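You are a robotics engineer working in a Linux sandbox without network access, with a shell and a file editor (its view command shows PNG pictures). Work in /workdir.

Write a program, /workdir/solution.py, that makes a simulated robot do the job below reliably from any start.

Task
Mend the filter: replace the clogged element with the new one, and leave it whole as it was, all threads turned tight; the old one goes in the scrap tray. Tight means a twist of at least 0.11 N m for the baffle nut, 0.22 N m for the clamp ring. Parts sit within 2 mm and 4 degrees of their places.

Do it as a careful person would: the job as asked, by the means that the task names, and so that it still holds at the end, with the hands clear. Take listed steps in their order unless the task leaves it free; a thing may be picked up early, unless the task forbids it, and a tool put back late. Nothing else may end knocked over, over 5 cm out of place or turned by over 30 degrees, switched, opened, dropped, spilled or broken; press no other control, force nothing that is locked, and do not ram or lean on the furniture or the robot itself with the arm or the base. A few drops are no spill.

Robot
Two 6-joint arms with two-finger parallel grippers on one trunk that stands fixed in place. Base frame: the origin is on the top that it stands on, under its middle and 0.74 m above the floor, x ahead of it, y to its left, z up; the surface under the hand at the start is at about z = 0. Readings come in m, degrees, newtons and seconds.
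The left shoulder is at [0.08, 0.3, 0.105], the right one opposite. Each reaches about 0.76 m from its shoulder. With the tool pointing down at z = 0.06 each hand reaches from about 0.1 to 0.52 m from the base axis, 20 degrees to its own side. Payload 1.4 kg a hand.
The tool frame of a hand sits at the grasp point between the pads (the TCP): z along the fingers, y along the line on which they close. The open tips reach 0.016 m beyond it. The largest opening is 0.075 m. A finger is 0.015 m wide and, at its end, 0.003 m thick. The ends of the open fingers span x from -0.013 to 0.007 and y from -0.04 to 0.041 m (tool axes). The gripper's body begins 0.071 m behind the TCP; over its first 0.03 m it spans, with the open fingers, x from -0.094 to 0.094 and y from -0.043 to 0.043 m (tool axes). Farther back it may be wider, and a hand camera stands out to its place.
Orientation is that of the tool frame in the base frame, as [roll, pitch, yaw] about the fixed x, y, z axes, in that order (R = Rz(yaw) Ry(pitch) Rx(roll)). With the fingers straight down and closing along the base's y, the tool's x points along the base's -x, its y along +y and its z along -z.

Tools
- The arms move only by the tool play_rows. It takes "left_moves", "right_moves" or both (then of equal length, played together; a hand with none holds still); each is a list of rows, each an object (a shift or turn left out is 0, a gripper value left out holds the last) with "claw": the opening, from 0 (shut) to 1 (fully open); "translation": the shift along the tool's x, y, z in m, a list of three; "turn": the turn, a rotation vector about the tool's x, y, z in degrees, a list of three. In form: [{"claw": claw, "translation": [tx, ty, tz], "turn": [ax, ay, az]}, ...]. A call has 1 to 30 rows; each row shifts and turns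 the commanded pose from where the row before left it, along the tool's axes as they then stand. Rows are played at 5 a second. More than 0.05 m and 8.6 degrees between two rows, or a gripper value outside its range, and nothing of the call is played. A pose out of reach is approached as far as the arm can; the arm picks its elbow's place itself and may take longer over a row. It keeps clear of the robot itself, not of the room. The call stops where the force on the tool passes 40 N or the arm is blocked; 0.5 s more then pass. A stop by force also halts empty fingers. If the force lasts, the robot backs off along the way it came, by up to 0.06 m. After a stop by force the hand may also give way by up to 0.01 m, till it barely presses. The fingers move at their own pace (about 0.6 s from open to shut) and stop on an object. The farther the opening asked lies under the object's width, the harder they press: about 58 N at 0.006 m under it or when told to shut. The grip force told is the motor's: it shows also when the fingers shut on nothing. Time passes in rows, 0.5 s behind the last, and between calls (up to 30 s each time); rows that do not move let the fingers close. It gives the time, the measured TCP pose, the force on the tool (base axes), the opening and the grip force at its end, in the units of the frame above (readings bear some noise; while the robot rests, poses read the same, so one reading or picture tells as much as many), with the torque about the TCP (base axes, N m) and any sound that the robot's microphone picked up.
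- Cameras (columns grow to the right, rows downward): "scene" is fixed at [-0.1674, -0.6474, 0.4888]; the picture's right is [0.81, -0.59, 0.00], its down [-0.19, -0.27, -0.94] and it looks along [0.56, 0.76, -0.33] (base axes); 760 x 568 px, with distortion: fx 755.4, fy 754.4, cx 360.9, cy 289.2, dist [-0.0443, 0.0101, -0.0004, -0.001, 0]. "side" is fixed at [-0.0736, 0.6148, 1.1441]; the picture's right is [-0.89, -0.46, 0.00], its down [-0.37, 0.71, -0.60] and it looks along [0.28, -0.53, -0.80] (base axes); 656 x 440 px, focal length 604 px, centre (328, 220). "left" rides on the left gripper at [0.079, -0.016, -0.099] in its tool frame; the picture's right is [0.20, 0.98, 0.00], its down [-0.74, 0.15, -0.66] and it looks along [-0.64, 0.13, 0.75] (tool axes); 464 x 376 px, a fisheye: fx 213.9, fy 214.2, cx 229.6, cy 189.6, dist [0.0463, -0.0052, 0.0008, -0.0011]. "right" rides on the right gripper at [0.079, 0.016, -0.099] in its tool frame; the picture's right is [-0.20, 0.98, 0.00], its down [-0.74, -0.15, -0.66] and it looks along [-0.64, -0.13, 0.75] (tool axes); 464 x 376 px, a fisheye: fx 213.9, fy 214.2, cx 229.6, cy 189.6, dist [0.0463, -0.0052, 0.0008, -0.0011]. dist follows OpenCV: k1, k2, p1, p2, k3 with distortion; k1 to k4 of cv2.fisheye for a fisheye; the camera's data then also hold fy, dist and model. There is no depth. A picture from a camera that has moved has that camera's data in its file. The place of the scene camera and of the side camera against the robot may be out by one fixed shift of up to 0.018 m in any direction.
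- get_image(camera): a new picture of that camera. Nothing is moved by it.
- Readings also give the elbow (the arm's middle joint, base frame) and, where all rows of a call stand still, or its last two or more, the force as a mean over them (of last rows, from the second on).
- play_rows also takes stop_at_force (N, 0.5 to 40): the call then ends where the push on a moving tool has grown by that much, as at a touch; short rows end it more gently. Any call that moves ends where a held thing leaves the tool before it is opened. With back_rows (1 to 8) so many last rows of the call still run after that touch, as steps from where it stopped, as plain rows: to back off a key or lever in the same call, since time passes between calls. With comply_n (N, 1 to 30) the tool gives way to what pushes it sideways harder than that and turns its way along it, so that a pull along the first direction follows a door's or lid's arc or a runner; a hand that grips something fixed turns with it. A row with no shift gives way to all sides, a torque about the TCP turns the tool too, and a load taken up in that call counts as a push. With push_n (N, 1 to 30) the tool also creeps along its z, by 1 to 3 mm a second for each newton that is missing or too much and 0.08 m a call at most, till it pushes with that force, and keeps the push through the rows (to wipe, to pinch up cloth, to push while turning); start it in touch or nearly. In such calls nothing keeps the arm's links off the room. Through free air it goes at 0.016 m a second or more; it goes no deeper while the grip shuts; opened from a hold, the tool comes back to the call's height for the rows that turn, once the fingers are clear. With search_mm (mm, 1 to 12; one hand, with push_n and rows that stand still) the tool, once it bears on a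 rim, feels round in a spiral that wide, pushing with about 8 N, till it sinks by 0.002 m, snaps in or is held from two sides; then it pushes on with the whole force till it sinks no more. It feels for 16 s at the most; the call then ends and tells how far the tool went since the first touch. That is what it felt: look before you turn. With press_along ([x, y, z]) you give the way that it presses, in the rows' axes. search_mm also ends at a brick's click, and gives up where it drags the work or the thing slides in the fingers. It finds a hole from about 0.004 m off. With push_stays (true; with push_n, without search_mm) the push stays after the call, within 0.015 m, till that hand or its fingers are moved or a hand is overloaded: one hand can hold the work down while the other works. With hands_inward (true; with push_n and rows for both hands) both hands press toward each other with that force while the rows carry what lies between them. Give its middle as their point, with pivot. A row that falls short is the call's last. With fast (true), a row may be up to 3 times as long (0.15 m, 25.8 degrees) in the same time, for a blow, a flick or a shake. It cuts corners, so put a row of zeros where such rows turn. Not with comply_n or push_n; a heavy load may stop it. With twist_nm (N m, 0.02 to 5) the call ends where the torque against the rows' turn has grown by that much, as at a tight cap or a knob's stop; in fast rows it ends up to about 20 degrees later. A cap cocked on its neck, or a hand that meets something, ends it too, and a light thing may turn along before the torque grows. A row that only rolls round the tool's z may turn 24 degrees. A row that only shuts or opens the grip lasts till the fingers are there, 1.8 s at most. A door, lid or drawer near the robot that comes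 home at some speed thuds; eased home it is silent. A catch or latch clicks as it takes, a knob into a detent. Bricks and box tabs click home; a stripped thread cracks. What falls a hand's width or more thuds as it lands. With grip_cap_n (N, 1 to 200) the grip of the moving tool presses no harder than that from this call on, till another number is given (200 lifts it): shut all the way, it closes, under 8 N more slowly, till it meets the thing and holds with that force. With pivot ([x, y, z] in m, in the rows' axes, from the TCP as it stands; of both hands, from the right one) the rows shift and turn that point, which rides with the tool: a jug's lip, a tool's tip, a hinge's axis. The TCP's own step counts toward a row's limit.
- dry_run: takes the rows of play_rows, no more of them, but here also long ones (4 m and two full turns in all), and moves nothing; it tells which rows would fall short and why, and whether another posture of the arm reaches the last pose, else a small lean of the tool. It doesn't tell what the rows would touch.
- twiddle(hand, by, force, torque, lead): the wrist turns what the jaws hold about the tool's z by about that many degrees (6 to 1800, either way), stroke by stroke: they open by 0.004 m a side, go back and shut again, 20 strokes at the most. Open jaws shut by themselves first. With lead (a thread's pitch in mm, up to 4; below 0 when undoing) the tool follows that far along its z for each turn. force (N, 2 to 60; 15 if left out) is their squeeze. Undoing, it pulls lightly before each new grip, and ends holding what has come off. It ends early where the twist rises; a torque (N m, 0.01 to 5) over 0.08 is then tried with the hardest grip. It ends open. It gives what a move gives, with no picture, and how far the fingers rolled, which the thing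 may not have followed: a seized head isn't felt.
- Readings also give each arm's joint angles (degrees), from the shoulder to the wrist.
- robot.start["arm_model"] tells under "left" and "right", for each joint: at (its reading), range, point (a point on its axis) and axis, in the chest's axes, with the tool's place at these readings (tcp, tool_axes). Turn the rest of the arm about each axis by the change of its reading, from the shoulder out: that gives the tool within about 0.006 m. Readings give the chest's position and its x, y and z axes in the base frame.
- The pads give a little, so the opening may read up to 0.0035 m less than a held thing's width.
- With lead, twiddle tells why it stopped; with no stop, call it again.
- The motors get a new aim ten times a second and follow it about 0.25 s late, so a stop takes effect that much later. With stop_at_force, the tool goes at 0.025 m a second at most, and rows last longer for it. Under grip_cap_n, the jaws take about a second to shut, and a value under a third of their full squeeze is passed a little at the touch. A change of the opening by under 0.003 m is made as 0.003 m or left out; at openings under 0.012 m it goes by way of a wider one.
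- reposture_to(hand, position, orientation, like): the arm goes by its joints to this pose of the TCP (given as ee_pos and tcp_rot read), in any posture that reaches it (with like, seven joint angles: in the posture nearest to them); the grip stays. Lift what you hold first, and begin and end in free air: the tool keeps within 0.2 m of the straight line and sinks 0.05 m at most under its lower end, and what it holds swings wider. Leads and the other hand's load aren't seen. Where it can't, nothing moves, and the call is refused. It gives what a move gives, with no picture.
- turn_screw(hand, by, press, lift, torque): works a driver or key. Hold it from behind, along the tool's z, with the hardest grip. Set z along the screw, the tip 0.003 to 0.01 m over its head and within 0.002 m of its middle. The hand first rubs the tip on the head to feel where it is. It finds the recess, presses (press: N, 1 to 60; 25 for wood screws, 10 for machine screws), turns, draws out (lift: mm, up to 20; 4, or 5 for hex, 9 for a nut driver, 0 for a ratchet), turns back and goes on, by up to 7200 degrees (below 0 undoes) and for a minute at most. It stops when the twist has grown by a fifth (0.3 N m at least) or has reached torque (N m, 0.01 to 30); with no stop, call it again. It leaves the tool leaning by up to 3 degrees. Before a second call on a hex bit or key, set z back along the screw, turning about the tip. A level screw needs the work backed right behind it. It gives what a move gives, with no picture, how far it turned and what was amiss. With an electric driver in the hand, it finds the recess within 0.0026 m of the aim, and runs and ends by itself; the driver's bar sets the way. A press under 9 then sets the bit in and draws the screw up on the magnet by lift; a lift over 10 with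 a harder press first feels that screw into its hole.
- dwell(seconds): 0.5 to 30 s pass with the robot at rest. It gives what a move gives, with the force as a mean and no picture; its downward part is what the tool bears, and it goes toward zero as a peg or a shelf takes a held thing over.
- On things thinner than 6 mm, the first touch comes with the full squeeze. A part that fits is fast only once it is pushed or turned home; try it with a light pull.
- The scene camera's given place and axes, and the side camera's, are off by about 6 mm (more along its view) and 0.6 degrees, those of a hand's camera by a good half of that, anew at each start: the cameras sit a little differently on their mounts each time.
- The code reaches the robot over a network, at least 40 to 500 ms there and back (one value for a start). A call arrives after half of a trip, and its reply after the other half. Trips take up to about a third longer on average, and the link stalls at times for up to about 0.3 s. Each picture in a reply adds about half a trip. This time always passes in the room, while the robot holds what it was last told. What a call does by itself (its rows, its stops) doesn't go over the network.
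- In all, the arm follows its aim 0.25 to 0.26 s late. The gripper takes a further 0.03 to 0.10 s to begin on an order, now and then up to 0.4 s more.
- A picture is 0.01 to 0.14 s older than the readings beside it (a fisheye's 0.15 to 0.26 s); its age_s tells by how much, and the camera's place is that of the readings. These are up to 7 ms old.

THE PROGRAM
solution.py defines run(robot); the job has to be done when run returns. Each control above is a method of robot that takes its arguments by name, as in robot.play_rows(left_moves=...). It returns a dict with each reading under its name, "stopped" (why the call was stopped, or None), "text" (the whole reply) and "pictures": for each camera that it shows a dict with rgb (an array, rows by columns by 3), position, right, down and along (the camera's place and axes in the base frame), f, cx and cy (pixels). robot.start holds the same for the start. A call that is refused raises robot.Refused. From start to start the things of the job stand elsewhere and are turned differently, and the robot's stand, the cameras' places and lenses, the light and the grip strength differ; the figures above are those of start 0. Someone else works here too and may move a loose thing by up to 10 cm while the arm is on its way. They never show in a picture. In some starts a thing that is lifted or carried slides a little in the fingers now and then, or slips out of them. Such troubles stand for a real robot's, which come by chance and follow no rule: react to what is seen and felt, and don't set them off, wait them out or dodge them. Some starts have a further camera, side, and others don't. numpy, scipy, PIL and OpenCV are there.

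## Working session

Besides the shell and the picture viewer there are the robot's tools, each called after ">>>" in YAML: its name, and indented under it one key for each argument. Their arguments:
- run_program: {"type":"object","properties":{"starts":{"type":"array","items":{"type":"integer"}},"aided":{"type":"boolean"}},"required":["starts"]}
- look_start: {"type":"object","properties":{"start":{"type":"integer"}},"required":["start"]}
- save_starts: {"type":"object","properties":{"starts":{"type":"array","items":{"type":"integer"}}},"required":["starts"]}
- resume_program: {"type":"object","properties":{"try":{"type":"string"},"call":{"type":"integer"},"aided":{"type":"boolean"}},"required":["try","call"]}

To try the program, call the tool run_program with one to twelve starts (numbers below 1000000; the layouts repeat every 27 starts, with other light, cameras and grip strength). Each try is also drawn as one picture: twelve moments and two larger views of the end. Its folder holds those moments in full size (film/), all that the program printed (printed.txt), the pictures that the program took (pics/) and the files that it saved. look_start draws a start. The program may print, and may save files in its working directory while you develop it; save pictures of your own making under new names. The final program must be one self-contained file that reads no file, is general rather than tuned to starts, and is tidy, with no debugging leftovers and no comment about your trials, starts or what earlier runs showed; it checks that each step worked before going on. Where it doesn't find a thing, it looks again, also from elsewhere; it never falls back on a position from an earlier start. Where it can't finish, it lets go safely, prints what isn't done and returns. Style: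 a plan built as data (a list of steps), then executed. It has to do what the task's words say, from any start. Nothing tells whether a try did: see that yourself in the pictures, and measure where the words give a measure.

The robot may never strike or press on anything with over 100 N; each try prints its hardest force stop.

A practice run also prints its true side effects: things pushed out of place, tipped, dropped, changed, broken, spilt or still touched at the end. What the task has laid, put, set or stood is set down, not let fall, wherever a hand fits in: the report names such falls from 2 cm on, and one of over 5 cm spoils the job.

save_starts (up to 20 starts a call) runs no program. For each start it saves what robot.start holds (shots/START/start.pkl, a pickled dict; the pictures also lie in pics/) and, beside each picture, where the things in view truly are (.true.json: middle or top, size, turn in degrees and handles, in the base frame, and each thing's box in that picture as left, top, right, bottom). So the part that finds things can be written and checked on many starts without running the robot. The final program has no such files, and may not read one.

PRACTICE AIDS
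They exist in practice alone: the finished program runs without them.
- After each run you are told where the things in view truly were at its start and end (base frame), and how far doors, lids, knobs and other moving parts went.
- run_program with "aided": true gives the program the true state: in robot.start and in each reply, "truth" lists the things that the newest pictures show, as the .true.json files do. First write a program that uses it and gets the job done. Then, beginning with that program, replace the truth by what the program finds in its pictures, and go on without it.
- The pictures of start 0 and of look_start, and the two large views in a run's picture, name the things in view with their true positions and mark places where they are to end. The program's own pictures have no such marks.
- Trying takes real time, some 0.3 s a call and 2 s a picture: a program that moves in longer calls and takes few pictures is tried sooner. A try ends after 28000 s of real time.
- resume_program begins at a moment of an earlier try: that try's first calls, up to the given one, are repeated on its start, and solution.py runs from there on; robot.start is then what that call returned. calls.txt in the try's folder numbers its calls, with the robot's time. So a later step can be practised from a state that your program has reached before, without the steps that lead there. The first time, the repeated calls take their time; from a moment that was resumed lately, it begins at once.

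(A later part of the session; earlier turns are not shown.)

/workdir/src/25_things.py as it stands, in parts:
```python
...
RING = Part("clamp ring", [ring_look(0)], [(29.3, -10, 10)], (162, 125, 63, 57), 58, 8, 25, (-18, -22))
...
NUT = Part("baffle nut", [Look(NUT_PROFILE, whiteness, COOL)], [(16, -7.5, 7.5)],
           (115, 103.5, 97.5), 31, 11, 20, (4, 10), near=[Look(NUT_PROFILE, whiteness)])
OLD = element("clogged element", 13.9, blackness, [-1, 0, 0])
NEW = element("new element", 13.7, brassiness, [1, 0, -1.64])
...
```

```bash
cd /workdir; cat > dev/log.sh <<'EOF'
# usage: dev/log.sh 028_start2 [from-step] [lines]
grep -a -v '^ *$\|pull\|note_tray\|>> ' /workdir/runs/$1/printed.txt | sed -n "/^STEP ${2:-5} /,\$p" | sed 's/clogged element/OLD/g;s/new element/NEW/g;s/baffle nut/NUT/g;s/clamp ring/RING/g;s/  */ /g;s/\[ /[/g;s/ \]/]/g;s/Trying to [^:]*:/!!/' | cut -c1-170 | head -${3:-60}
EOF
for s in 2 9; do echo "=== $s"; bash dev/log.sh 028_start$s 5 42; done
```

```text
=== 2
STEP 5 [269] t=542.8 cpu=9 set the NUT aside
 [270] !! None {'heard': 'thud'} o 0.0748
 TEST DROP at [60.6 -125.71 131.3] share 0.29
!! test drop of the NUT.
 [285] examine -> True [310.91 -136.4] NUT [304.2 -111. 10.7] tilt 40@139 err [-0.72 0.6 2.72] share 0.37
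 [289] approach NUT [304.2 -111. 10.7] tilt 40@139 . -> (right [303.6 -110.5 20.7] tilt 175@-41) lean -35 q [33. 16. 102. 61. 95. 72.]
 [291] trace -> [303.9 -110.1 10.7] tilt 40@137 NUT err [-0.99 1.52 2.7] share 0.98
 [294] trace -> [303.4 -108.6 10.6] tilt 40@137 NUT err [-1.49 3.04 2.62] share 0.97
 [302] carry right goal[321. -302. 8.] -> -60 
 [304] refit right -> . hold [-0.8 0.9 10.8] lean -37.9 share 0.97 true [-1.9 2. 14.4] tilt 40
 [310] trace -> [317.7 -292.5 7.7] NUT err [-0.92 -1.96 -0.29] share 1.00 nofix
STEP 6 [310] t=610.3 cpu=15 put the OLD in the scrap tray
 [316] approach OLD [250.1 -11.6 72.] . -> (left [250.1 -11.6 82.] tilt 165@-60) lean 15 q [57. 13. 90. 59. 90. 4.]
 [328] !! None {'heard': 'thud'} o 0.0745
 TEST DROP at [4.54 176.97 147.37] share 0.37
!! test drop of the OLD.
 [344] examine -> True [255.46 165.12] OLD [221.9 81. 14.3] tilt 89@155 err [0.1 1. 0.32] true tilt 90 share 0.18
 [351] approach OLD [221.9 81. 14.3] tilt 89@155 . -> (right [215.5 83.9 21.4] tilt 135@-25) lean -44 q [79. 41. 69. 80. 134. 105.]
 [353] trace -> [220.1 81.9 14.4] tilt 89@156 OLD err [-1.71 1.96 0.37] true tilt 90 share 0.98
 [356] trace -> [220.1 81.4 14.] tilt 89@156 OLD err [-1.73 1.45 0.04] true tilt 90 share 0.89
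 [361] carry right goal[258. -404. 18.] -> -90 
 [363] refit right -> . hold [0.8 0.1 7.3] lean -46.3 share 1.00 true [4.7 -1.1 11.7] tilt 4
 [381] examine -> True [254.87 -407.87] OLD [252.6 -403.3 21.3] err [-2.27 -5.95 3.28] share 0.20 nofix
 [386] approach OLD [252.6 -403.3 21.3] . -> (right [252.6 -403.3 31.3] tilt 165@-24) lean 15 q [-21. -10. 126. 49. 90. 1.]
 [388] trace -> [252.6 -402.4 20.5] OLD err [-2.26 -5.02 2.55] share 1.00 nofix
 [391] trace -> [254.3 -403.8 19.7] OLD err [-0.65 -6.35 1.74] share 0.90 nofix
 [398] !! stopped in row 7 (right hand): the held thing left the tool; the commanded pose is now the measured one {} o 0.0
!! the OLD slipped out of the fingers.
 [415] examine -> True [255.16 -402.46] OLD [250.6 -402.6 21.2] err [-1.36 -5.37 3.24] share 0.22 nofix
 [419] approach OLD [250.6 -402.6 21.2] . -> (right [250.6 -402.6 31.2] tilt 165@-24) lean 16 q [-21. -10. 126. 49. 90. 1.]
 [421] trace -> [250.2 -402.2 20.5] OLD err [-1.71 -4.91 2.48] share 1.00 nofix
 [424] trace -> [252. -403.3 19.5] OLD err [0.09 -6.03 1.46] share 0.98 nofix
 [431] carry right goal[258. -405. 18.] -> 0 
 [433] refit right -> . hold [4.8 -0.3 12.9] lean 17.9 share 0.56 true [9.9 5.1 25.3] tilt 1
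 [439] trace -> [257.3 -403.6 18.5] OLD err [0.43 -6.13 0.54] share 1.00 nofix
 [442] approach OLD [257.3 -403.6 18.5] . -> (right [257.3 -403.6 28.5] tilt 165@-24) lean 15 q [-21. -8. 126. 48. 90. 1.]
 [444] trace -> [257.2 -404. 18.7] OLD err [0.29 -6.47 0.72] share 1.00 nofix
 [447] trace -> [258.1 -403.9 18.6] OLD err [1.19 -6.41 0.63] share 0.98 nofix
 [451] carry right goal[258. -405. 18.] -> 0 
 [453] refit right -> . hold [3. -0.3 9.7] lean 15.0 share 1.00 true [5.7 4.6 9.5] tilt 1
 [460] trace -> [255.4 -404.2 18.4] OLD err [-0.47 -6.7 0.38] share 1.00 nofix
 [463] approach OLD [255.4 -404.2 18.4] . -> (right [255.4 -404.2 28.4] tilt 165@-24) lean 15 q [-21. -9. 126. 48. 90. 1.]
=== 9
STEP 5 [242] t=495.3 cpu=8 set the NUT aside
 [244] !! None {'heard': 'thud'} o 0.075
 TEST DROP at [61.11 403.46 136.03] share 0.71
!! test drop of the NUT.
 [259] examine -> True [210.44 471.2] NUT [246.9 426.3 8.] tilt 9@15 err [-4.35 6.66 0.] share 0.18 nofix
 [263] approach NUT [246.9 426.3 8.] tilt 9@15 . -> (left [246.9 426.3 19.] tilt 176@89) lean 7 q [-47. -1. 123. 54. 91. 43.]
 [265] trace -> [249.1 426.8 7.7] tilt 9@24 NUT err [-2.18 7.13 -0.29] share 0.65 nofix
 [268] trace -> None NUT true [251.29 419.63 8.] share 0.49 nofix
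 [273] carry left goal[185. 491. 8.] -> 0 
 [275] refit left -> . hold [0.5 0.5 11.9] lean 5.1 share 0.69 true [6.3 -5.6 11.1] tilt 5
 [281] trace -> [185. 488.7 7.2] NUT err [-3.45 7.71 -0.8] share 0.91 nofix
STEP 6 [281] t=553.2 cpu=11 put the OLD in the scrap tray
 [286] approach OLD [148.7 66.5 72.] . -> (left [148.7 66.5 82.] tilt 165@-67) lean 15 q [63. -16. 118. 61. 89. -2.]
 TEST DROP at [115.35 136.13 140.24] share 0.39
!! test drop of the OLD.
 [311] examine -> False [265.73 202.05] OLD None true [237. 147.01 18.] share 0.00 nofix
 [352] examine -> False [230.3 -670.68] OLD None true [237. 147.01 18.] share 0.00 nofix
 [393] examine -> False [107.8 37.15] OLD None true [237. 147.01 18.] share 0.27
 [421] examine -> False [299.58 -625.] OLD None true [237. 147.01 18.] share 0.00 nofix
!! the left arm was held up (out of reach).
 [447] examine -> False [17.91 16.76] OLD None true [237. 147.01 18.] share 0.42 nofix
 [472] examine -> False [239.18 156.82] OLD None true [237. 147.01 18.] share 0.43
 [501] examine -> False [234.04 -671.02] OLD None true [237. 147.01 18.] share 0.00 nofix
 [542] examine -> False [107.27 32.08] OLD None true [237. 147.01 18.] share 0.12
!! the OLD is nowhere to be seen.
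 [636] examine -> False [-1.93 -153.86] OLD None true [237. 147.01 18.] share 0.00 nofix
 [664] examine -> False [237.47 156.34] OLD None true [237. 147.01 18.] share 0.41
 [693] examine -> False [236.24 -672.71] OLD None true [237. 147.01 18.] share 0.00 nofix
 [734] examine -> False [108.52 35.34] OLD None true [237. 147.01 18.] share 0.34
 [763] examine -> False [306.93 -634.24] OLD None true [237. 147.01 18.] share 0.00 nofix
 [782] examine -> False [15.55 17.65] OLD None true [237. 147.01 18.] share 0.42 nofix
!! the OLD is nowhere to be seen.
 [858] examine -> False [-1.72 -153.23] OLD None true [237. 147.01 18.] share 0.00 nofix
 [901] examine -> False [232.96 -673.19] OLD None true [237. 147.01 18.] share 0.00 nofix
 [942] examine -> False [106.8 34.41] OLD None true [237. 147.01 18.] share 0.09
 [980] examine -> False [13.22 4.39] OLD None true [237. 147.01 18.] share 0.33
!! the OLD is nowhere to be seen.
 [1048] examine -> False [0.1 -152.8] OLD None true [237. 147.01 18.] share 0.00
 [1092] examine -> False [237.28 -671.72] OLD None true [237. 147.01 18.] share 0.00 nofix
 [1133] examine -> False [108.34 35.87] OLD None true [237. 147.01 18.] share 0.27
 [1164] examine -> False [15.63 15.6] OLD None true [237. 147.01 18.] share 0.44 nofix
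!! the OLD is nowhere to be seen.
```

```bash
cd /workdir; ls; wc -l src/*.py dev/*.py; cat mk.sh; tail -3 dev/main.py
```

```text
__pycache__
dev
dryall.sh
mk.sh
pics
runs
shots
solution.py
src
src_old
start0
v
    63 src/10_geom.py
    43 src/15_parts.py
   236 src/20_view.py
   221 src/25_things.py
   315 src/30_arm.py
   182 src/40_bench.py
   621 src/50_job.py
    46 src/60_plan.py
    69 dev/ba.py
    47 dev/base.py
     7 dev/ck.py
    49 dev/dbg.py
    38 dev/dryplan.py
    24 dev/e1.py
    27 dev/e10.py
    24 dev/e11.py
    34 dev/e12.py
    10 dev/e13.py
    28 dev/e14.py
    21 dev/e2.py
    52 dev/e3.py
    42 dev/e4.py
    22 dev/e5.py
    37 dev/e6.py
    33 dev/e7.py
    28 dev/e8.py
    28 dev/e9.py
    11 dev/ed.py
    17 dev/evalfit.py
    43 dev/fing.py
    28 dev/fitm.py
    28 dev/gauge.py
    29 dev/kin.py
     4 dev/last.py
    10 dev/lay.py
    21 dev/ld.py
   109 dev/main.py
     7 dev/mont.py
     6 dev/off.py
    30 dev/prep.py
    31 dev/prof.py
    18 dev/shelf.py
     7 dev/shots.py
    17 dev/t1.py
    33 dev/vis.py
  2796 total
#!/bin/bash
cd /workdir; cat src/*.py "$@" > solution.py; python3 -m py_compile solution.py && wc -l solution.py
    sys.stdout.write(' ' * 2700 + '>> ' + ' / '.join([x for x in said if 'test drop' not in x][:3] + said[3:][-1:]) + '\n')
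    save(site=job.bench.site and (job.bench.site.p, job.bench.site.R))
RESUME, LAST, DROPS, SPIN = None, 9, {5: 0, 6: 0, 7: 0, 8: 0}, 0
```

```bash
cd /workdir; cat src/10_geom.py src/15_parts.py src/20_view.py
```

```text
from itertools import combinations, product, takewhile

import cv2
import numpy as np
from scipy.ndimage import gaussian_filter1d, map_coordinates
from scipy.optimize import least_squares
from scipy.spatial import ConvexHull
from scipy.spatial.transform import Rotation

MM = 0.001
UP = np.array([0.0, 0.0, 1.0])
TOOL_DOWN = np.diag([-1.0, 1.0, -1.0])


def turn(vector):
    """Rotation matrix of a rotation vector in degrees."""
    return cv2.Rodrigues(np.radians(np.asarray(vector, float)))[0]


def turn_of(matrix):
    return Rotation.from_matrix(matrix).as_rotvec(degrees=True)


def about_z(degrees):
    return turn([0, 0, degrees])


def norm(vector):
    return float(np.linalg.norm(vector))


def unit(vectors):
    return vectors / (np.linalg.norm(vectors, axis=-1, keepdims=True) + 1e-12)


def bearing(vector):
    return float(np.degrees(np.arctan2(vector[1], vector[0])))


def tilt_of(frame):
    return float(np.degrees(np.arccos(np.clip(frame.R[2, 2], -1, 1))))


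def wrap(degrees):
    return (degrees + 180) % 360 - 180


def lathe(profile, count=48):
    """Points on a solid of revolution about z, from (radius, height) pairs."""
    a = np.linspace(0, 2 * np.pi, count, endpoint=False)
    return np.vstack([np.c_[r * np.cos(a), r * np.sin(a), np.full(count, z)] for r, z in profile])


def box(xs, ys, zs):
    return np.array([[x, y, z] for x in xs for y in ys for z in zs], float)


def jacobian(function, x, step):
    """Value and forward-difference derivative of a function."""
    value = function(x)
    return value, np.stack([(function(x + step * e) - value) / step for e in np.eye(len(x))], -1)


WOOD = np.array([205, 170, 125], np.float32)
PLATE = box([-50, 50], [-75, 75], [0, 3]) * MM
HEAD_SOLIDS = [box([-33, 33], [-31, 31], [3, 45]) * MM, box([-11, 11], [-64, 64], [12, 34]) * MM,
               lathe([(30, 45), (30, 72), (23, 130), (5, 147)], 16) * MM]
FINGER = np.vstack([box([-5.6, 5.9], [0.2, 2.9], [16]), box([-38.2, 7.1], [0.2, 9.1], [-24])]) * MM
FINGER_BULK = np.vstack([FINGER, box([-92, 9], [0, 26], [-71]) * MM])
PALM = box([-94, 12], [-66, 66], [-71, -101]) * MM
OPEN = 0.075


def fingers(shape, opening):
    return [(shape + [0, opening / 2, 0]) * [1, side, 1] for side in (-1, 1)]


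class Frame:
    """A place and a turn."""

    def __init__(self, p, R=np.eye(3)):
        self.p, self.R = np.array(p, float), np.array(R, float)

    def place(self, points):
        return np.asarray(points) @ self.R.T + self.p

    def local(self, points):
        return (np.asarray(points) - self.p) @ self.R

    def __matmul__(self, other):
        return Frame(self.place(other.p), self.R @ other.R)

    def inverse(self):
        return Frame(-self.p @ self.R, self.R.T)

    def shifted(self, shift):
        return Frame(self.p + shift, self.R)

    def turned(self, vector, pivot=None):
        pivot, R = self.p if pivot is None else pivot, turn(vector)
        return Frame(pivot + R @ (self.p - pivot), R @ self.R)

    def toward(self, other, share):
        return Frame(self.p + share * (other.p - self.p), turn(share * turn_of(other.R @ self.R.T)) @ self.R)


class View:
    """A hand camera's picture with its lens, its place (t, R), and the solids of the hand and its load that block it."""

    def __init__(self, picture):
        self.rgb = np.asarray(picture["rgb"], np.float32)
        self.focal = np.array([picture["f"], picture.get("fy", picture["f"])])
        self.centre = np.array([picture["cx"], picture["cy"]])
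        self.k = np.asarray(picture["dist"], float)
        self.t = np.array(picture["position"], float)
        axes = np.array([picture["right"], picture["down"], picture["along"]]).T
        self.R = Rotation.from_matrix(axes).as_matrix()
        height, width = self.rgb.shape[:2]
        rows, columns = np.mgrid[:height, :width]
        self.lit = np.hypot(columns - self.centre[0], rows - self.centre[1]) < 0.51 * width
        self.rgb *= WOOD / self.wood_colour()
        self.hand, self.load, self.images = [], [], {}

    def stand(self, frame):
        move = frame @ Frame(self.t, self.R).inverse()
        self.hand, self.load = ([move.place(solid) for solid in solids] for solids in (self.hand, self.load))
        self.t, self.R = frame.p, frame.R

    def wood_colour(self):
        """The bench fills most of the upper picture: its colour sets balance and exposure."""
        half = self.rgb.shape[0] // 2
        pixels = self.rgb[:half:3, ::3][self.lit[:half:3, ::3]]
        warmth = (pixels[:, 0] - pixels[:, 2]) / (pixels.sum(1) + 1)
        bench = (warmth > 0.04) & (warmth < 0.3) & (pixels[:, 1] > 0.65 * pixels[:, 0]) & (pixels[:, 1] > 50)
        return np.median(pixels[bench], 0) if bench.sum() > 200 else WOOD

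    def likeness(self, measure):
        if measure not in self.images:
            self.images[measure] = measure(cv2.GaussianBlur(self.rgb, (0, 0), 0.8)).astype(np.float32) * self.lit
        return self.images[measure]

    def bend(self, angle):
        a = angle * angle
        return 1 + a * (self.k[0] + a * (self.k[1] + a * (self.k[2] + a * self.k[3])))

    def lens(self, local):
        radius = np.hypot(local[..., 0], local[..., 1]) + 1e-12
        angle = np.arctan2(radius, local[..., 2])
        return local[..., :2] * (angle * self.bend(angle) / radius)[..., None] * self.focal + self.centre

    def pixels(self, points):
        return self.lens((np.asarray(points) - self.t) @ self.R)

    def rays(self, pixels):
        flat = (np.asarray(pixels, float) - self.centre) / self.focal
        bent = np.linalg.norm(flat, axis=-1) + 1e-12
        angle = bent
        for _ in range(6):
            angle = bent / self.bend(angle)
        local = np.concatenate([flat * (np.sin(angle) / bent)[..., None], np.cos(angle)[..., None]], -1)
        return local @ self.R.T

    def on_level(self, pixels, z):
        """Where the pixels' rays meet the level z."""
        rays = self.rays(pixels)
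        return self.t + rays * ((z - self.t[2]) / np.minimum(rays[..., 2], -1e-3))[..., None]

    def sample(self, image, pixels):
        at = [pixels[..., 1], pixels[..., 0]]
        if image.ndim == 2:
            return map_coordinates(image, at, order=1)
        return np.stack([map_coordinates(image[..., c], at, order=1) for c in range(3)], -1)

    def shows(self, pixels):
        return self.sample(self.lit.astype(np.float32), pixels) > 0.99

    def facing(self, points):
        """A flat projection about the points' middle, in which straight lines stay straight."""
        along = unit(points.mean(0) - self.t)
        right = unit(np.cross(self.R[:, 1], along))
        frame = np.c_[right, np.cross(along, right), along]

        def project(p):
            local = (p - self.t) @ frame
            return local[..., :2] / np.maximum(local[..., 2:], 1e-4)
        return project

    def outline(self, points, spacing=2.5):
        """Points along the silhouette of a convex solid, and the outward normals in the picture."""
        corners = points[ConvexHull(self.facing(points)(points)).vertices]
        loop = np.vstack([corners, corners[:1]])
        run = np.r_[0, np.cumsum(np.linalg.norm(np.diff(self.pixels(loop), axis=0), axis=1))]
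        count = max(12, int(run[-1] / spacing))
        marks = (np.arange(count) + 0.5) * run[-1] / count
        at, ahead, behind = (np.stack([np.interp(marks + s, run, loop[:, c], period=run[-1]) for c in range(3)], 1)
                             for s in (0, 1, -1))
        tangent = unit(self.pixels(ahead) - self.pixels(behind))
        return at, np.c_[tangent[:, 1], -tangent[:, 0]]

    def covered(self, points, solids, margin=0.0):
        """Which points lie within the silhouette of one of these convex solids (margin in radians)."""
        hidden = np.zeros(len(points), bool)
        for solid in solids:
            project = self.facing(solid)
            sides = ConvexHull(project(solid)).equations
            hidden |= (project(points) @ sides[:, :2].T + sides[:, 2]).max(1) < margin
        return hidden

    def edges(self, signal, pixels, normals, reach):
        """Along each normal, the steepest fall of a signal or change of colour, and the colours on both sides."""
        steps = np.arange(-reach - 4, reach + 4.1, 0.5)
        lines = pixels[:, None] + steps[:, None] * normals[:, None]
        across = np.c_[-normals[:, 1], normals[:, 0]][:, None]
        profile = sum(self.sample(signal, lines + s * across) for s in (-0.8, 0, 0.8)) / 3
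        slope = gaussian_filter1d(profile, 1.8, axis=1, order=1)
        fall = -slope if signal.ndim == 2 else np.linalg.norm(slope, axis=-1)
        best = (fall * np.exp(-0.5 * (steps / (1.2 * reach)) ** 2))[:, 8:-8].argmax(1) + 8
        row = np.arange(len(best))
        for _ in range(2):
            best = np.clip(best + np.argmax([fall[row, best + d] for d in (-1, 0, 1)], 0) - 1, 6, len(steps) - 7)
        before, peak, after = (fall[row, best + d] for d in (-1, 0, 1))
        offset = steps[best] + 0.25 * np.clip((after - before) / np.maximum(2 * peak - before - after, 1e-6), -2, 2)
        found = pixels + offset[:, None] * normals
        inner, outer = (self.sample(self.rgb, found + s * normals) for s in (-2.5, 2.5))
        sound = (peak > 0) & (peak >= before) & (peak >= after) & self.shows(found + 3 * normals) & self.shows(found - 3 * normals)
        return found, inner, outer, sound


def warmth(rgb):
    return (rgb[..., 0] - rgb[..., 2]) / (rgb.sum(-1) + 15)


def is_wood(rgb):
    return (warmth(rgb) > 0.08) & (warmth(rgb) < 0.29) & (rgb[..., 1] > 0.66 * rgb[..., 0]) & (rgb[..., 0] > 60)


def is_blue(rgb):
    return (warmth(rgb) < -0.2) & (rgb[..., 2] > 1.3 * rgb[..., 1]) & (rgb[..., 2] > 45)


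def align(residual, start, spread, scale=0.6, rounds=6):
    """Robust fit of pixel residuals under a prior about zero: the result and its information matrix."""
    x = np.array(start, float)
    prior = np.diag(1 / np.square(spread))
    for _ in range(rounds):
        error, slope = jacobian(residual, x, 1e-2)
        weight = 1 / (1 + (error / scale) ** 2) / max(scale, 0.6) ** 2
        information = slope.T @ (slope * weight[:, None])
        x -= np.linalg.solve(information + prior, slope.T @ (weight * error) + prior @ x)
    return x, information, residual(x)


def fit_camera(view, seek, reaches, spread):
    """Move the camera till known edges fit the picture: (its frame, the fit's information) or None.

    seek(reach) gives the edges as points, their normals in the picture and the pixels where they were found.
    The six unknowns are a shift in mm and a turn in quarter degrees.
    """
    start, x = Frame(view.t, view.R), np.zeros(6)
    try:
        for reach in reaches:
            points, normals, found = seek(reach)
            if len(points) < 30:
                return None

            def residual(x):
                return ((view.lens(nudged(start, x).local(points)) - found) * normals).sum(1)

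            x, information, error = align(residual, x, spread, max(0.4, reach / 5))
            view.stand(nudged(start, x))
    finally:
        view.stand(start)
    return (nudged(start, x), information) if (np.abs(error) < 0.8).sum() > max(30, 0.7 * len(error)) else None


def nudged(frame, x):
    return Frame(frame.p + x[:3] * MM, turn(x[3:] / 4) @ frame.R)


def gap(measured, expected):
    """The nudge that takes one frame to the other."""
    return np.r_[(measured.p - expected.p) / MM, 4 * turn_of(measured.R @ expected.R.T)]


def fit_plate(view, site, reaches):
    plate = site.place(PLATE)
    blockers = view.hand + view.load + [site.place(solid) for solid in HEAD_SOLIDS]
    signal = view.rgb[..., 2] - view.rgb[..., 0]

    def seek(reach):
        points, normals = view.outline(plate)
        found, inner, outer, good = view.edges(signal, view.pixels(points), normals, reach)
        good &= is_wood(outer) & (warmth(inner) < 0.06) & ~is_blue(inner) & ~view.covered(points, blockers, 0.015)
        return points[good], normals[good], found[good]

    return fit_camera(view, seek, reaches, [25] * 6)


def fit_fingers(view, opening):
    """The camera's frame in the tool's, from the finger tips against the bench. The view stands in the tool's frame."""
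    def tips(spacing):
        points, normals = (np.vstack(x) for x in zip(*(view.outline(f, spacing) for f in fingers(FINGER, opening))))
        return points[points[:, 2] > -8 * MM], normals[points[:, 2] > -8 * MM]

    def seek(reach):
        points, normals = tips(1.2)
        found, inner, outer, good = view.edges(-view.rgb[..., 0], view.pixels(points), normals, reach)
        good &= is_wood(outer) & (inner[:, 0] < 0.75 * outer[:, 0])
        return points[good], normals[good], found[good]

    points, normals = tips(2.0)
    shifts = box(*[np.arange(-15, 15.1, 1.5)] * 3) * MM
    pixels = view.lens((points - view.t - shifts[:, None]) @ view.R)
    bench = np.clip(cv2.GaussianBlur(view.rgb[..., 0] - 0.5 * view.rgb[..., 2], (0, 0), 0.8), 20, 90)
    contrast = (view.sample(bench, pixels + 2 * normals) - view.sample(bench, pixels - 2 * normals)).mean(1)
    view.t = view.t + shifts[contrast.argmax()]
    return fit_camera(view, seek, (3, 2), [10, 10, 10, 0.3, 0.3, 0.3])


def search_plate(view, near, yaws):
    """The frame of the grey rectangle on the bench round a point, or None."""
    edge = np.vstack([box([-50, 50], np.linspace(-70, 70, 15), [0]), box(np.linspace(-45, 45, 10), [-75, 75], [0])]) * MM
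    outward = np.where(np.abs(edge) > [49 * MM, 74 * MM, 1], np.sign(edge), 0) * 5 * MM
    shifts = box(*[np.arange(-24, 24.1, 3)] * 2, [0]) * MM + [near[0], near[1], 3 * MM]
    wood, grey = (cv2.GaussianBlur(mask.astype(np.float32), (0, 0), 1.2) for mask in
                  (is_wood(view.rgb) & view.lit, (warmth(view.rgb) < 0.06) & ~is_blue(view.rgb) & view.lit))
    best = 0.0, None
    for yaw in yaws:
        outer, inner = (view.pixels((edge + s * outward) @ about_z(yaw).T + shifts[:, None]) for s in (1, -1))
        score = (view.sample(wood, outer) * view.sample(grey, inner)).mean(1)
        if score.max() > best[0]:
            best = score.max(), Frame(shifts[score.argmax()] * [1, 1, 0], about_z(yaw))
    return best[1] if best[0] > 0.4 else None


def blobs(mask, least):
    """The pixels of each connected patch, largest first."""
    count, labels, stats, _ = cv2.connectedComponentsWithStats(mask.astype(np.uint8))
    order = sorted(range(1, count), key=lambda k: -stats[k, cv2.CC_STAT_AREA])
    return [np.argwhere(labels == k)[:, ::-1].astype(float) for k in order if stats[k, cv2.CC_STAT_AREA] >= least]
```

```bash
cd /workdir; cat src/25_things.py
```

```text
def ramp(value, zero, full):
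    return np.clip((value - zero) / (full - zero), 0, 1)


def blueness(rgb):
    return ramp(warmth(rgb), 0.05, -0.25)


def brassiness(rgb):
    return ramp(warmth(rgb), 0.21, 0.33) * ramp(rgb[..., 1] / (rgb[..., 0] + 1), 0.4, 0.5) * ramp(rgb[..., 0], 25, 50)


def whiteness(rgb):
    return ramp(np.abs(warmth(rgb) - 0.02), 0.13, 0.05) * ramp(rgb.min(-1), 50, 170)


def blackness(rgb):
    return ramp(rgb[..., 0], 120, 65) * ramp(np.abs(rgb[..., 0] - rgb[..., 2]), 45, 22)


def haziness(rgb):
    return ramp(warmth(rgb), 0.19, 0.07)


def is_red(rgb):
    return (rgb[..., 0] > 2.1 * rgb[..., 1]) & (rgb[..., 0] > 2 * rgb[..., 2]) & (rgb[..., 0] > 45)


class Look:
    """How a convex round thing shows: its profile, its likeness to a colour, and the mix of colours that falls at its edge.

    veil is the profile of another thing that may stand before it.
    """

    def __init__(self, profile, likeness, tint=None, veil=None):
        self.points, self.likeness, self.tint = lathe(profile, 36) * MM, likeness, tint
        self.middle = (self.points.min(0) + self.points.max(0)) / 2
        self.veils = [lathe(veil, 18) * MM] if veil else []

    def outline(self, view, frame, spacing):
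        """The points and normals of its outline that are in sight, and the number that they are weighed against."""
        points, normals = view.outline(frame.place(self.points), spacing)
        bare = ~view.covered(points, view.hand + [frame.place(veil) for veil in self.veils], 0.01)
        return points[bare], normals[bare], max(bare.sum(), 0.4 * len(bare))

    def contrast(self, view, frame, shifts=np.zeros((1, 3))):
        """For each shift, how much more like its colour the picture is inside its outline than outside."""
        points, normals, count = self.outline(view, frame, 4)
        pixels, image = view.pixels(points + shifts[:, None]), view.likeness(self.likeness)
        return (view.sample(image, pixels - 2.5 * normals) - view.sample(image, pixels + 2.5 * normals)).sum(1) / count

    def seek(self, view, frame, reach):
        """Its outline's points (in its own frame), their normals and where they are found."""
        signal = view.rgb if self.tint is None else view.rgb @ np.float32(self.tint)
        points, normals, count = self.outline(view, frame, 1.5)
        found, inner, outer, good = view.edges(signal, view.pixels(points), normals, reach)
        good &= np.linalg.norm(inner - outer, axis=1) > 14
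        return frame.local(points[good]), normals[good], found[good], [count]


def contrast(views, looks, frame, shifts=np.zeros((1, 3))):
    return np.mean([look.contrast(view, frame, shifts) for view in views for look in looks], 0)


def shift_looks(views, looks, guess, reach):
    """Slide a thing level by up to so many mm to where its colours show best."""
    shifts = box(*[np.linspace(-reach, reach, 17)] * 2, [0]) * MM
    return guess.shifted(shifts[contrast(views, looks, guess, shifts).argmax()])


def fit_looks(views, looks, guess, spread, reaches, axes=np.eye(3)):
    """Nudge a thing along and about these axes (mm, degrees) till its outlines fit: its frame and the share that fits."""
    def placed(x):
        return guess.shifted(axes @ x[:3] * MM).turned(axes @ x[3:])

    def residual(x):
        frame = placed(x)
        return np.concatenate([((view.pixels(frame.place(own)) - found) * normals).sum(1) for view, own, normals, found, _ in edges])

    x = np.zeros(6)
    for reach in reaches:
        edges = [(view, *map(np.concatenate, zip(*(look.seek(view, placed(x), reach) for look in looks)))) for view in views]
        if len(residual(x)) < 12:
            return guess, 0.0
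        x, _, error = align(residual, x, np.maximum(spread, 1e-3), max(0.5, reach / 4))
    return placed(x), (np.abs(error) < 1.2).sum() / sum(counts.sum() for *_, counts in edges)


def best_fit(views, looks, guesses, spread, reaches):
    return max((fit_looks(views, looks, guess, spread, reaches) for guess in guesses), key=lambda fit: fit[1])


def ring_look(middle):
    """The ring with its middle at this height, and the bowl that may stand in it."""
    return Look([(29, middle - 9.5), (29.3, middle + 7), (27.5, middle + 9.5)], blueness, [-1, 0, 1],
                [(22, middle + 8), (22, middle + 70)])


COOL = [-0.61, 0, 1]
DRAIN = Look([(5.8, 33.4), (5.8, 41.4)], brassiness, None, [(2.8, 41.5), (2.8, 47)])
GLASS = Look([(20.8, -44), (20.7, 10), (20, 20), (17.7, 27), (10, 32.7)], haziness, COOL, [(6.5, 33), (6.5, 47)])
RING_HANGING, RING_STANDING = ring_look(-41), ring_look(-37)


class Part:
    """A round part of the filter. Lengths are given in mm, about its middle and along its axis.

    looks: how it shows on the bench, the most telling look first; near: against the filter, if that differs.
    tiers: (radius, bottom, top) of the cylinders that make it. heights, on the filter: where it is free of all else,
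    each place that it has to feel its way past, and its own place. width, rise, force, leans: how it is gripped when
    it stands; spots: where along it, when it lies.
    """

    def __init__(self, name, looks, tiers, heights, width, rise, force, leans, spots=(0,), near=None):
        self.name, self.looks, self.near, self.force, self.leans = name, looks, near or looks, force, leans
        self.clear, *self.stages, self.home = np.array(heights) * MM
        self.width, self.rise, self.spots = width * MM, rise * MM, np.array(spots) * MM
        self.shapes = [((0, 0, (bottom + top) / 2), (radius, (top - bottom) / 2)) for radius, bottom, top in tiers]
        self.points = lathe([(r, z) for r, bottom, top in tiers for z in np.linspace(bottom, top, 3)], 12) * MM
        self.half = self.points[:, 2].max()
        self.opening = min(self.width + 20 * MM, OPEN)

    def rests_at(self, tilt):
        """The height of its middle when it touches the bench at this tilt."""
        return -(self.points @ turn([0, tilt, 0]).T)[:, 2].min() if tilt else self.half


def element(name, radius, likeness, tint):
    return Part(name, [Look([(radius, -17.7), (radius, 17.7)], likeness, tint)], [(14, -18, 18)],
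                (126, 113, 72, 72), 27.5, 10, 15, (15, 25, 5, 35), (0, 6, -6))


RING = Part("clamp ring", [ring_look(0)], [(29.3, -10, 10)], (162, 125, 63, 57), 58, 8, 25, (-18, -22))
BOWL = Part("bowl", [DRAIN, GLASS], [(29.3, -51, -31), (21.5, -31, 31), (6, 31, 47)],
            (166, 146, 98, 98), 43, 2, 35, (14, 20, 8, 28), (12, 20, 2, -10, -22), near=[DRAIN])
NUT_PROFILE = [(15.6, -7.2), (15.1, 6)]
NUT = Part("baffle nut", [Look(NUT_PROFILE, whiteness, COOL)], [(16, -7.5, 7.5)],
           (115, 103.5, 97.5), 31, 11, 20, (4, 10), near=[Look(NUT_PROFILE, whiteness)])
OLD = element("clogged element", 13.9, blackness, [-1, 0, 0])
NEW = element("new element", 13.7, brassiness, [1, 0, -1.64])


def patches(view, look):
    """The middles of the patches of a look's colour that could be it, going by their size."""
    middles = []
    for pixels in blobs(view.likeness(look.likeness) > 0.6, 12)[:25]:
        corners = cv2.convexHull(np.float32(pixels))[:, 0]
        middle = (corners.min(0) + corners.max(0)) / 2
        point = view.on_level(middle, 0.03)
        if norm(point) < 0.8 and not view.covered(point[None], view.hand)[0]:
            whole = cv2.contourArea(np.float32(view.pixels(view.outline(look.points - look.middle + point)[0])))
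            if 0.25 < cv2.contourArea(corners) / whole < 5:
                middles.append(middle)
    return middles


def meeting_points(views, look):
    """Points at which patches of a look's colour meet from two or more views."""
    sights = [[(view.t, view.rays(pixel)) for pixel in patches(view, look)] for view in views]
    points = []
    for first, second in combinations(sights, 2):
        for (a, u), (b, v) in product(first, second):
            s, t = np.linalg.lstsq(np.c_[u, -v], b - a, rcond=None)[0]
            point = (a + s * u + b + t * v) / 2
            if norm(a + s * u - b - t * v) < 0.012 and -0.01 < point[2] < 0.17 and all(norm(point - p) > 0.005 for p in points):
                points.append(point)
    return points


def find_pose(views, part, points):
    """The frame of a part that lies anyhow with its first look at one of these points, or None."""
    turns = [about_z(yaw) @ turn([0, tilt, 0]) for tilt in range(0, 181 if part is BOWL else 91, 15)
             for yaw in np.linspace(0, 360, int(24 * np.sin(np.radians(tilt))) + 1, endpoint=False)]
    shifts, best = box(*[(-3, 0, 3)] * 3) * MM, (0.5, None)
    for point in points:
        frames = [Frame(point - R @ part.looks[0].middle, R) for R in turns]
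        scores = np.array([contrast(views, part.looks, frame, shifts) for frame in frames])
        for k in np.argsort(-scores.max(1))[:3]:
            frame, share = fit_looks(views, part.looks, frames[k].shifted(shifts[scores[k].argmax()]), [4, 4, 4, 10, 10, 10], (4, 3, 2))
            score = min(share, 1.5 * min(contrast(views, [look], frame)[0] for look in part.looks)) + 0.01 * share
            if score > best[0]:
                best = score, frame
    return best[1]


def find_plate(view):
    """The filter's plate, from the blue ring that stands on it, or None."""
    for pixels in blobs(is_blue(view.rgb) & view.lit, 60)[:3]:
        near = view.on_level((pixels.min(0) + pixels.max(0)) / 2, RING.home)
        site = search_plate(view, near, range(-90, 90, 3)) if norm(near) < 0.7 else None
        if site is not None:
            return site
    return None


def find_tray(view, known=None):
    """The tray's frame, and the share of it that the picture shows."""
    red = is_red(view.rgb) & view.lit
    middles = [view.on_level(pixels.mean(0), 0.02) for pixels in blobs(red, 200)]
    middles = [middle for middle in middles if norm(middle) < 0.7]
    if not middles:
        return None, 0.0
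    cell, steps = 2.5 * MM, np.arange(-64, 65)
    grid = box(steps * cell, steps * cell, [0])
    votes = []
    for z in (0.003, 0.029):
        points = grid + [middles[0][0], middles[0][1], z]
        pixels = view.pixels(points)
        shown = view.shows(pixels) & ~view.covered(points, view.hand + view.load, 0.02)
        votes.append(shown * np.sign(view.sample(red.astype(np.float32), pixels) - 0.5))
    votes = np.min(votes, 0).reshape(len(steps), -1).astype(np.float32)
    pull = 0 if known is None else 0.3 * np.linalg.norm((points - known.p)[:, :2], axis=1).reshape(votes.shape)
    best = 0.0, None
    for yaw in range(-90, 90, 3):
        inside = (np.abs(grid @ about_z(yaw))[:, :2] < [0.065, 0.05]).all(1).reshape(votes.shape).astype(np.float32)
        score = cv2.filter2D(votes, -1, inside / inside.sum(), borderType=cv2.BORDER_CONSTANT) - pull
        if score.max() > best[0]:
            best = float(score.max()), Frame(points[score.argmax()] * [1, 1, 0], about_z(yaw))
    return best[1], best[0]
```

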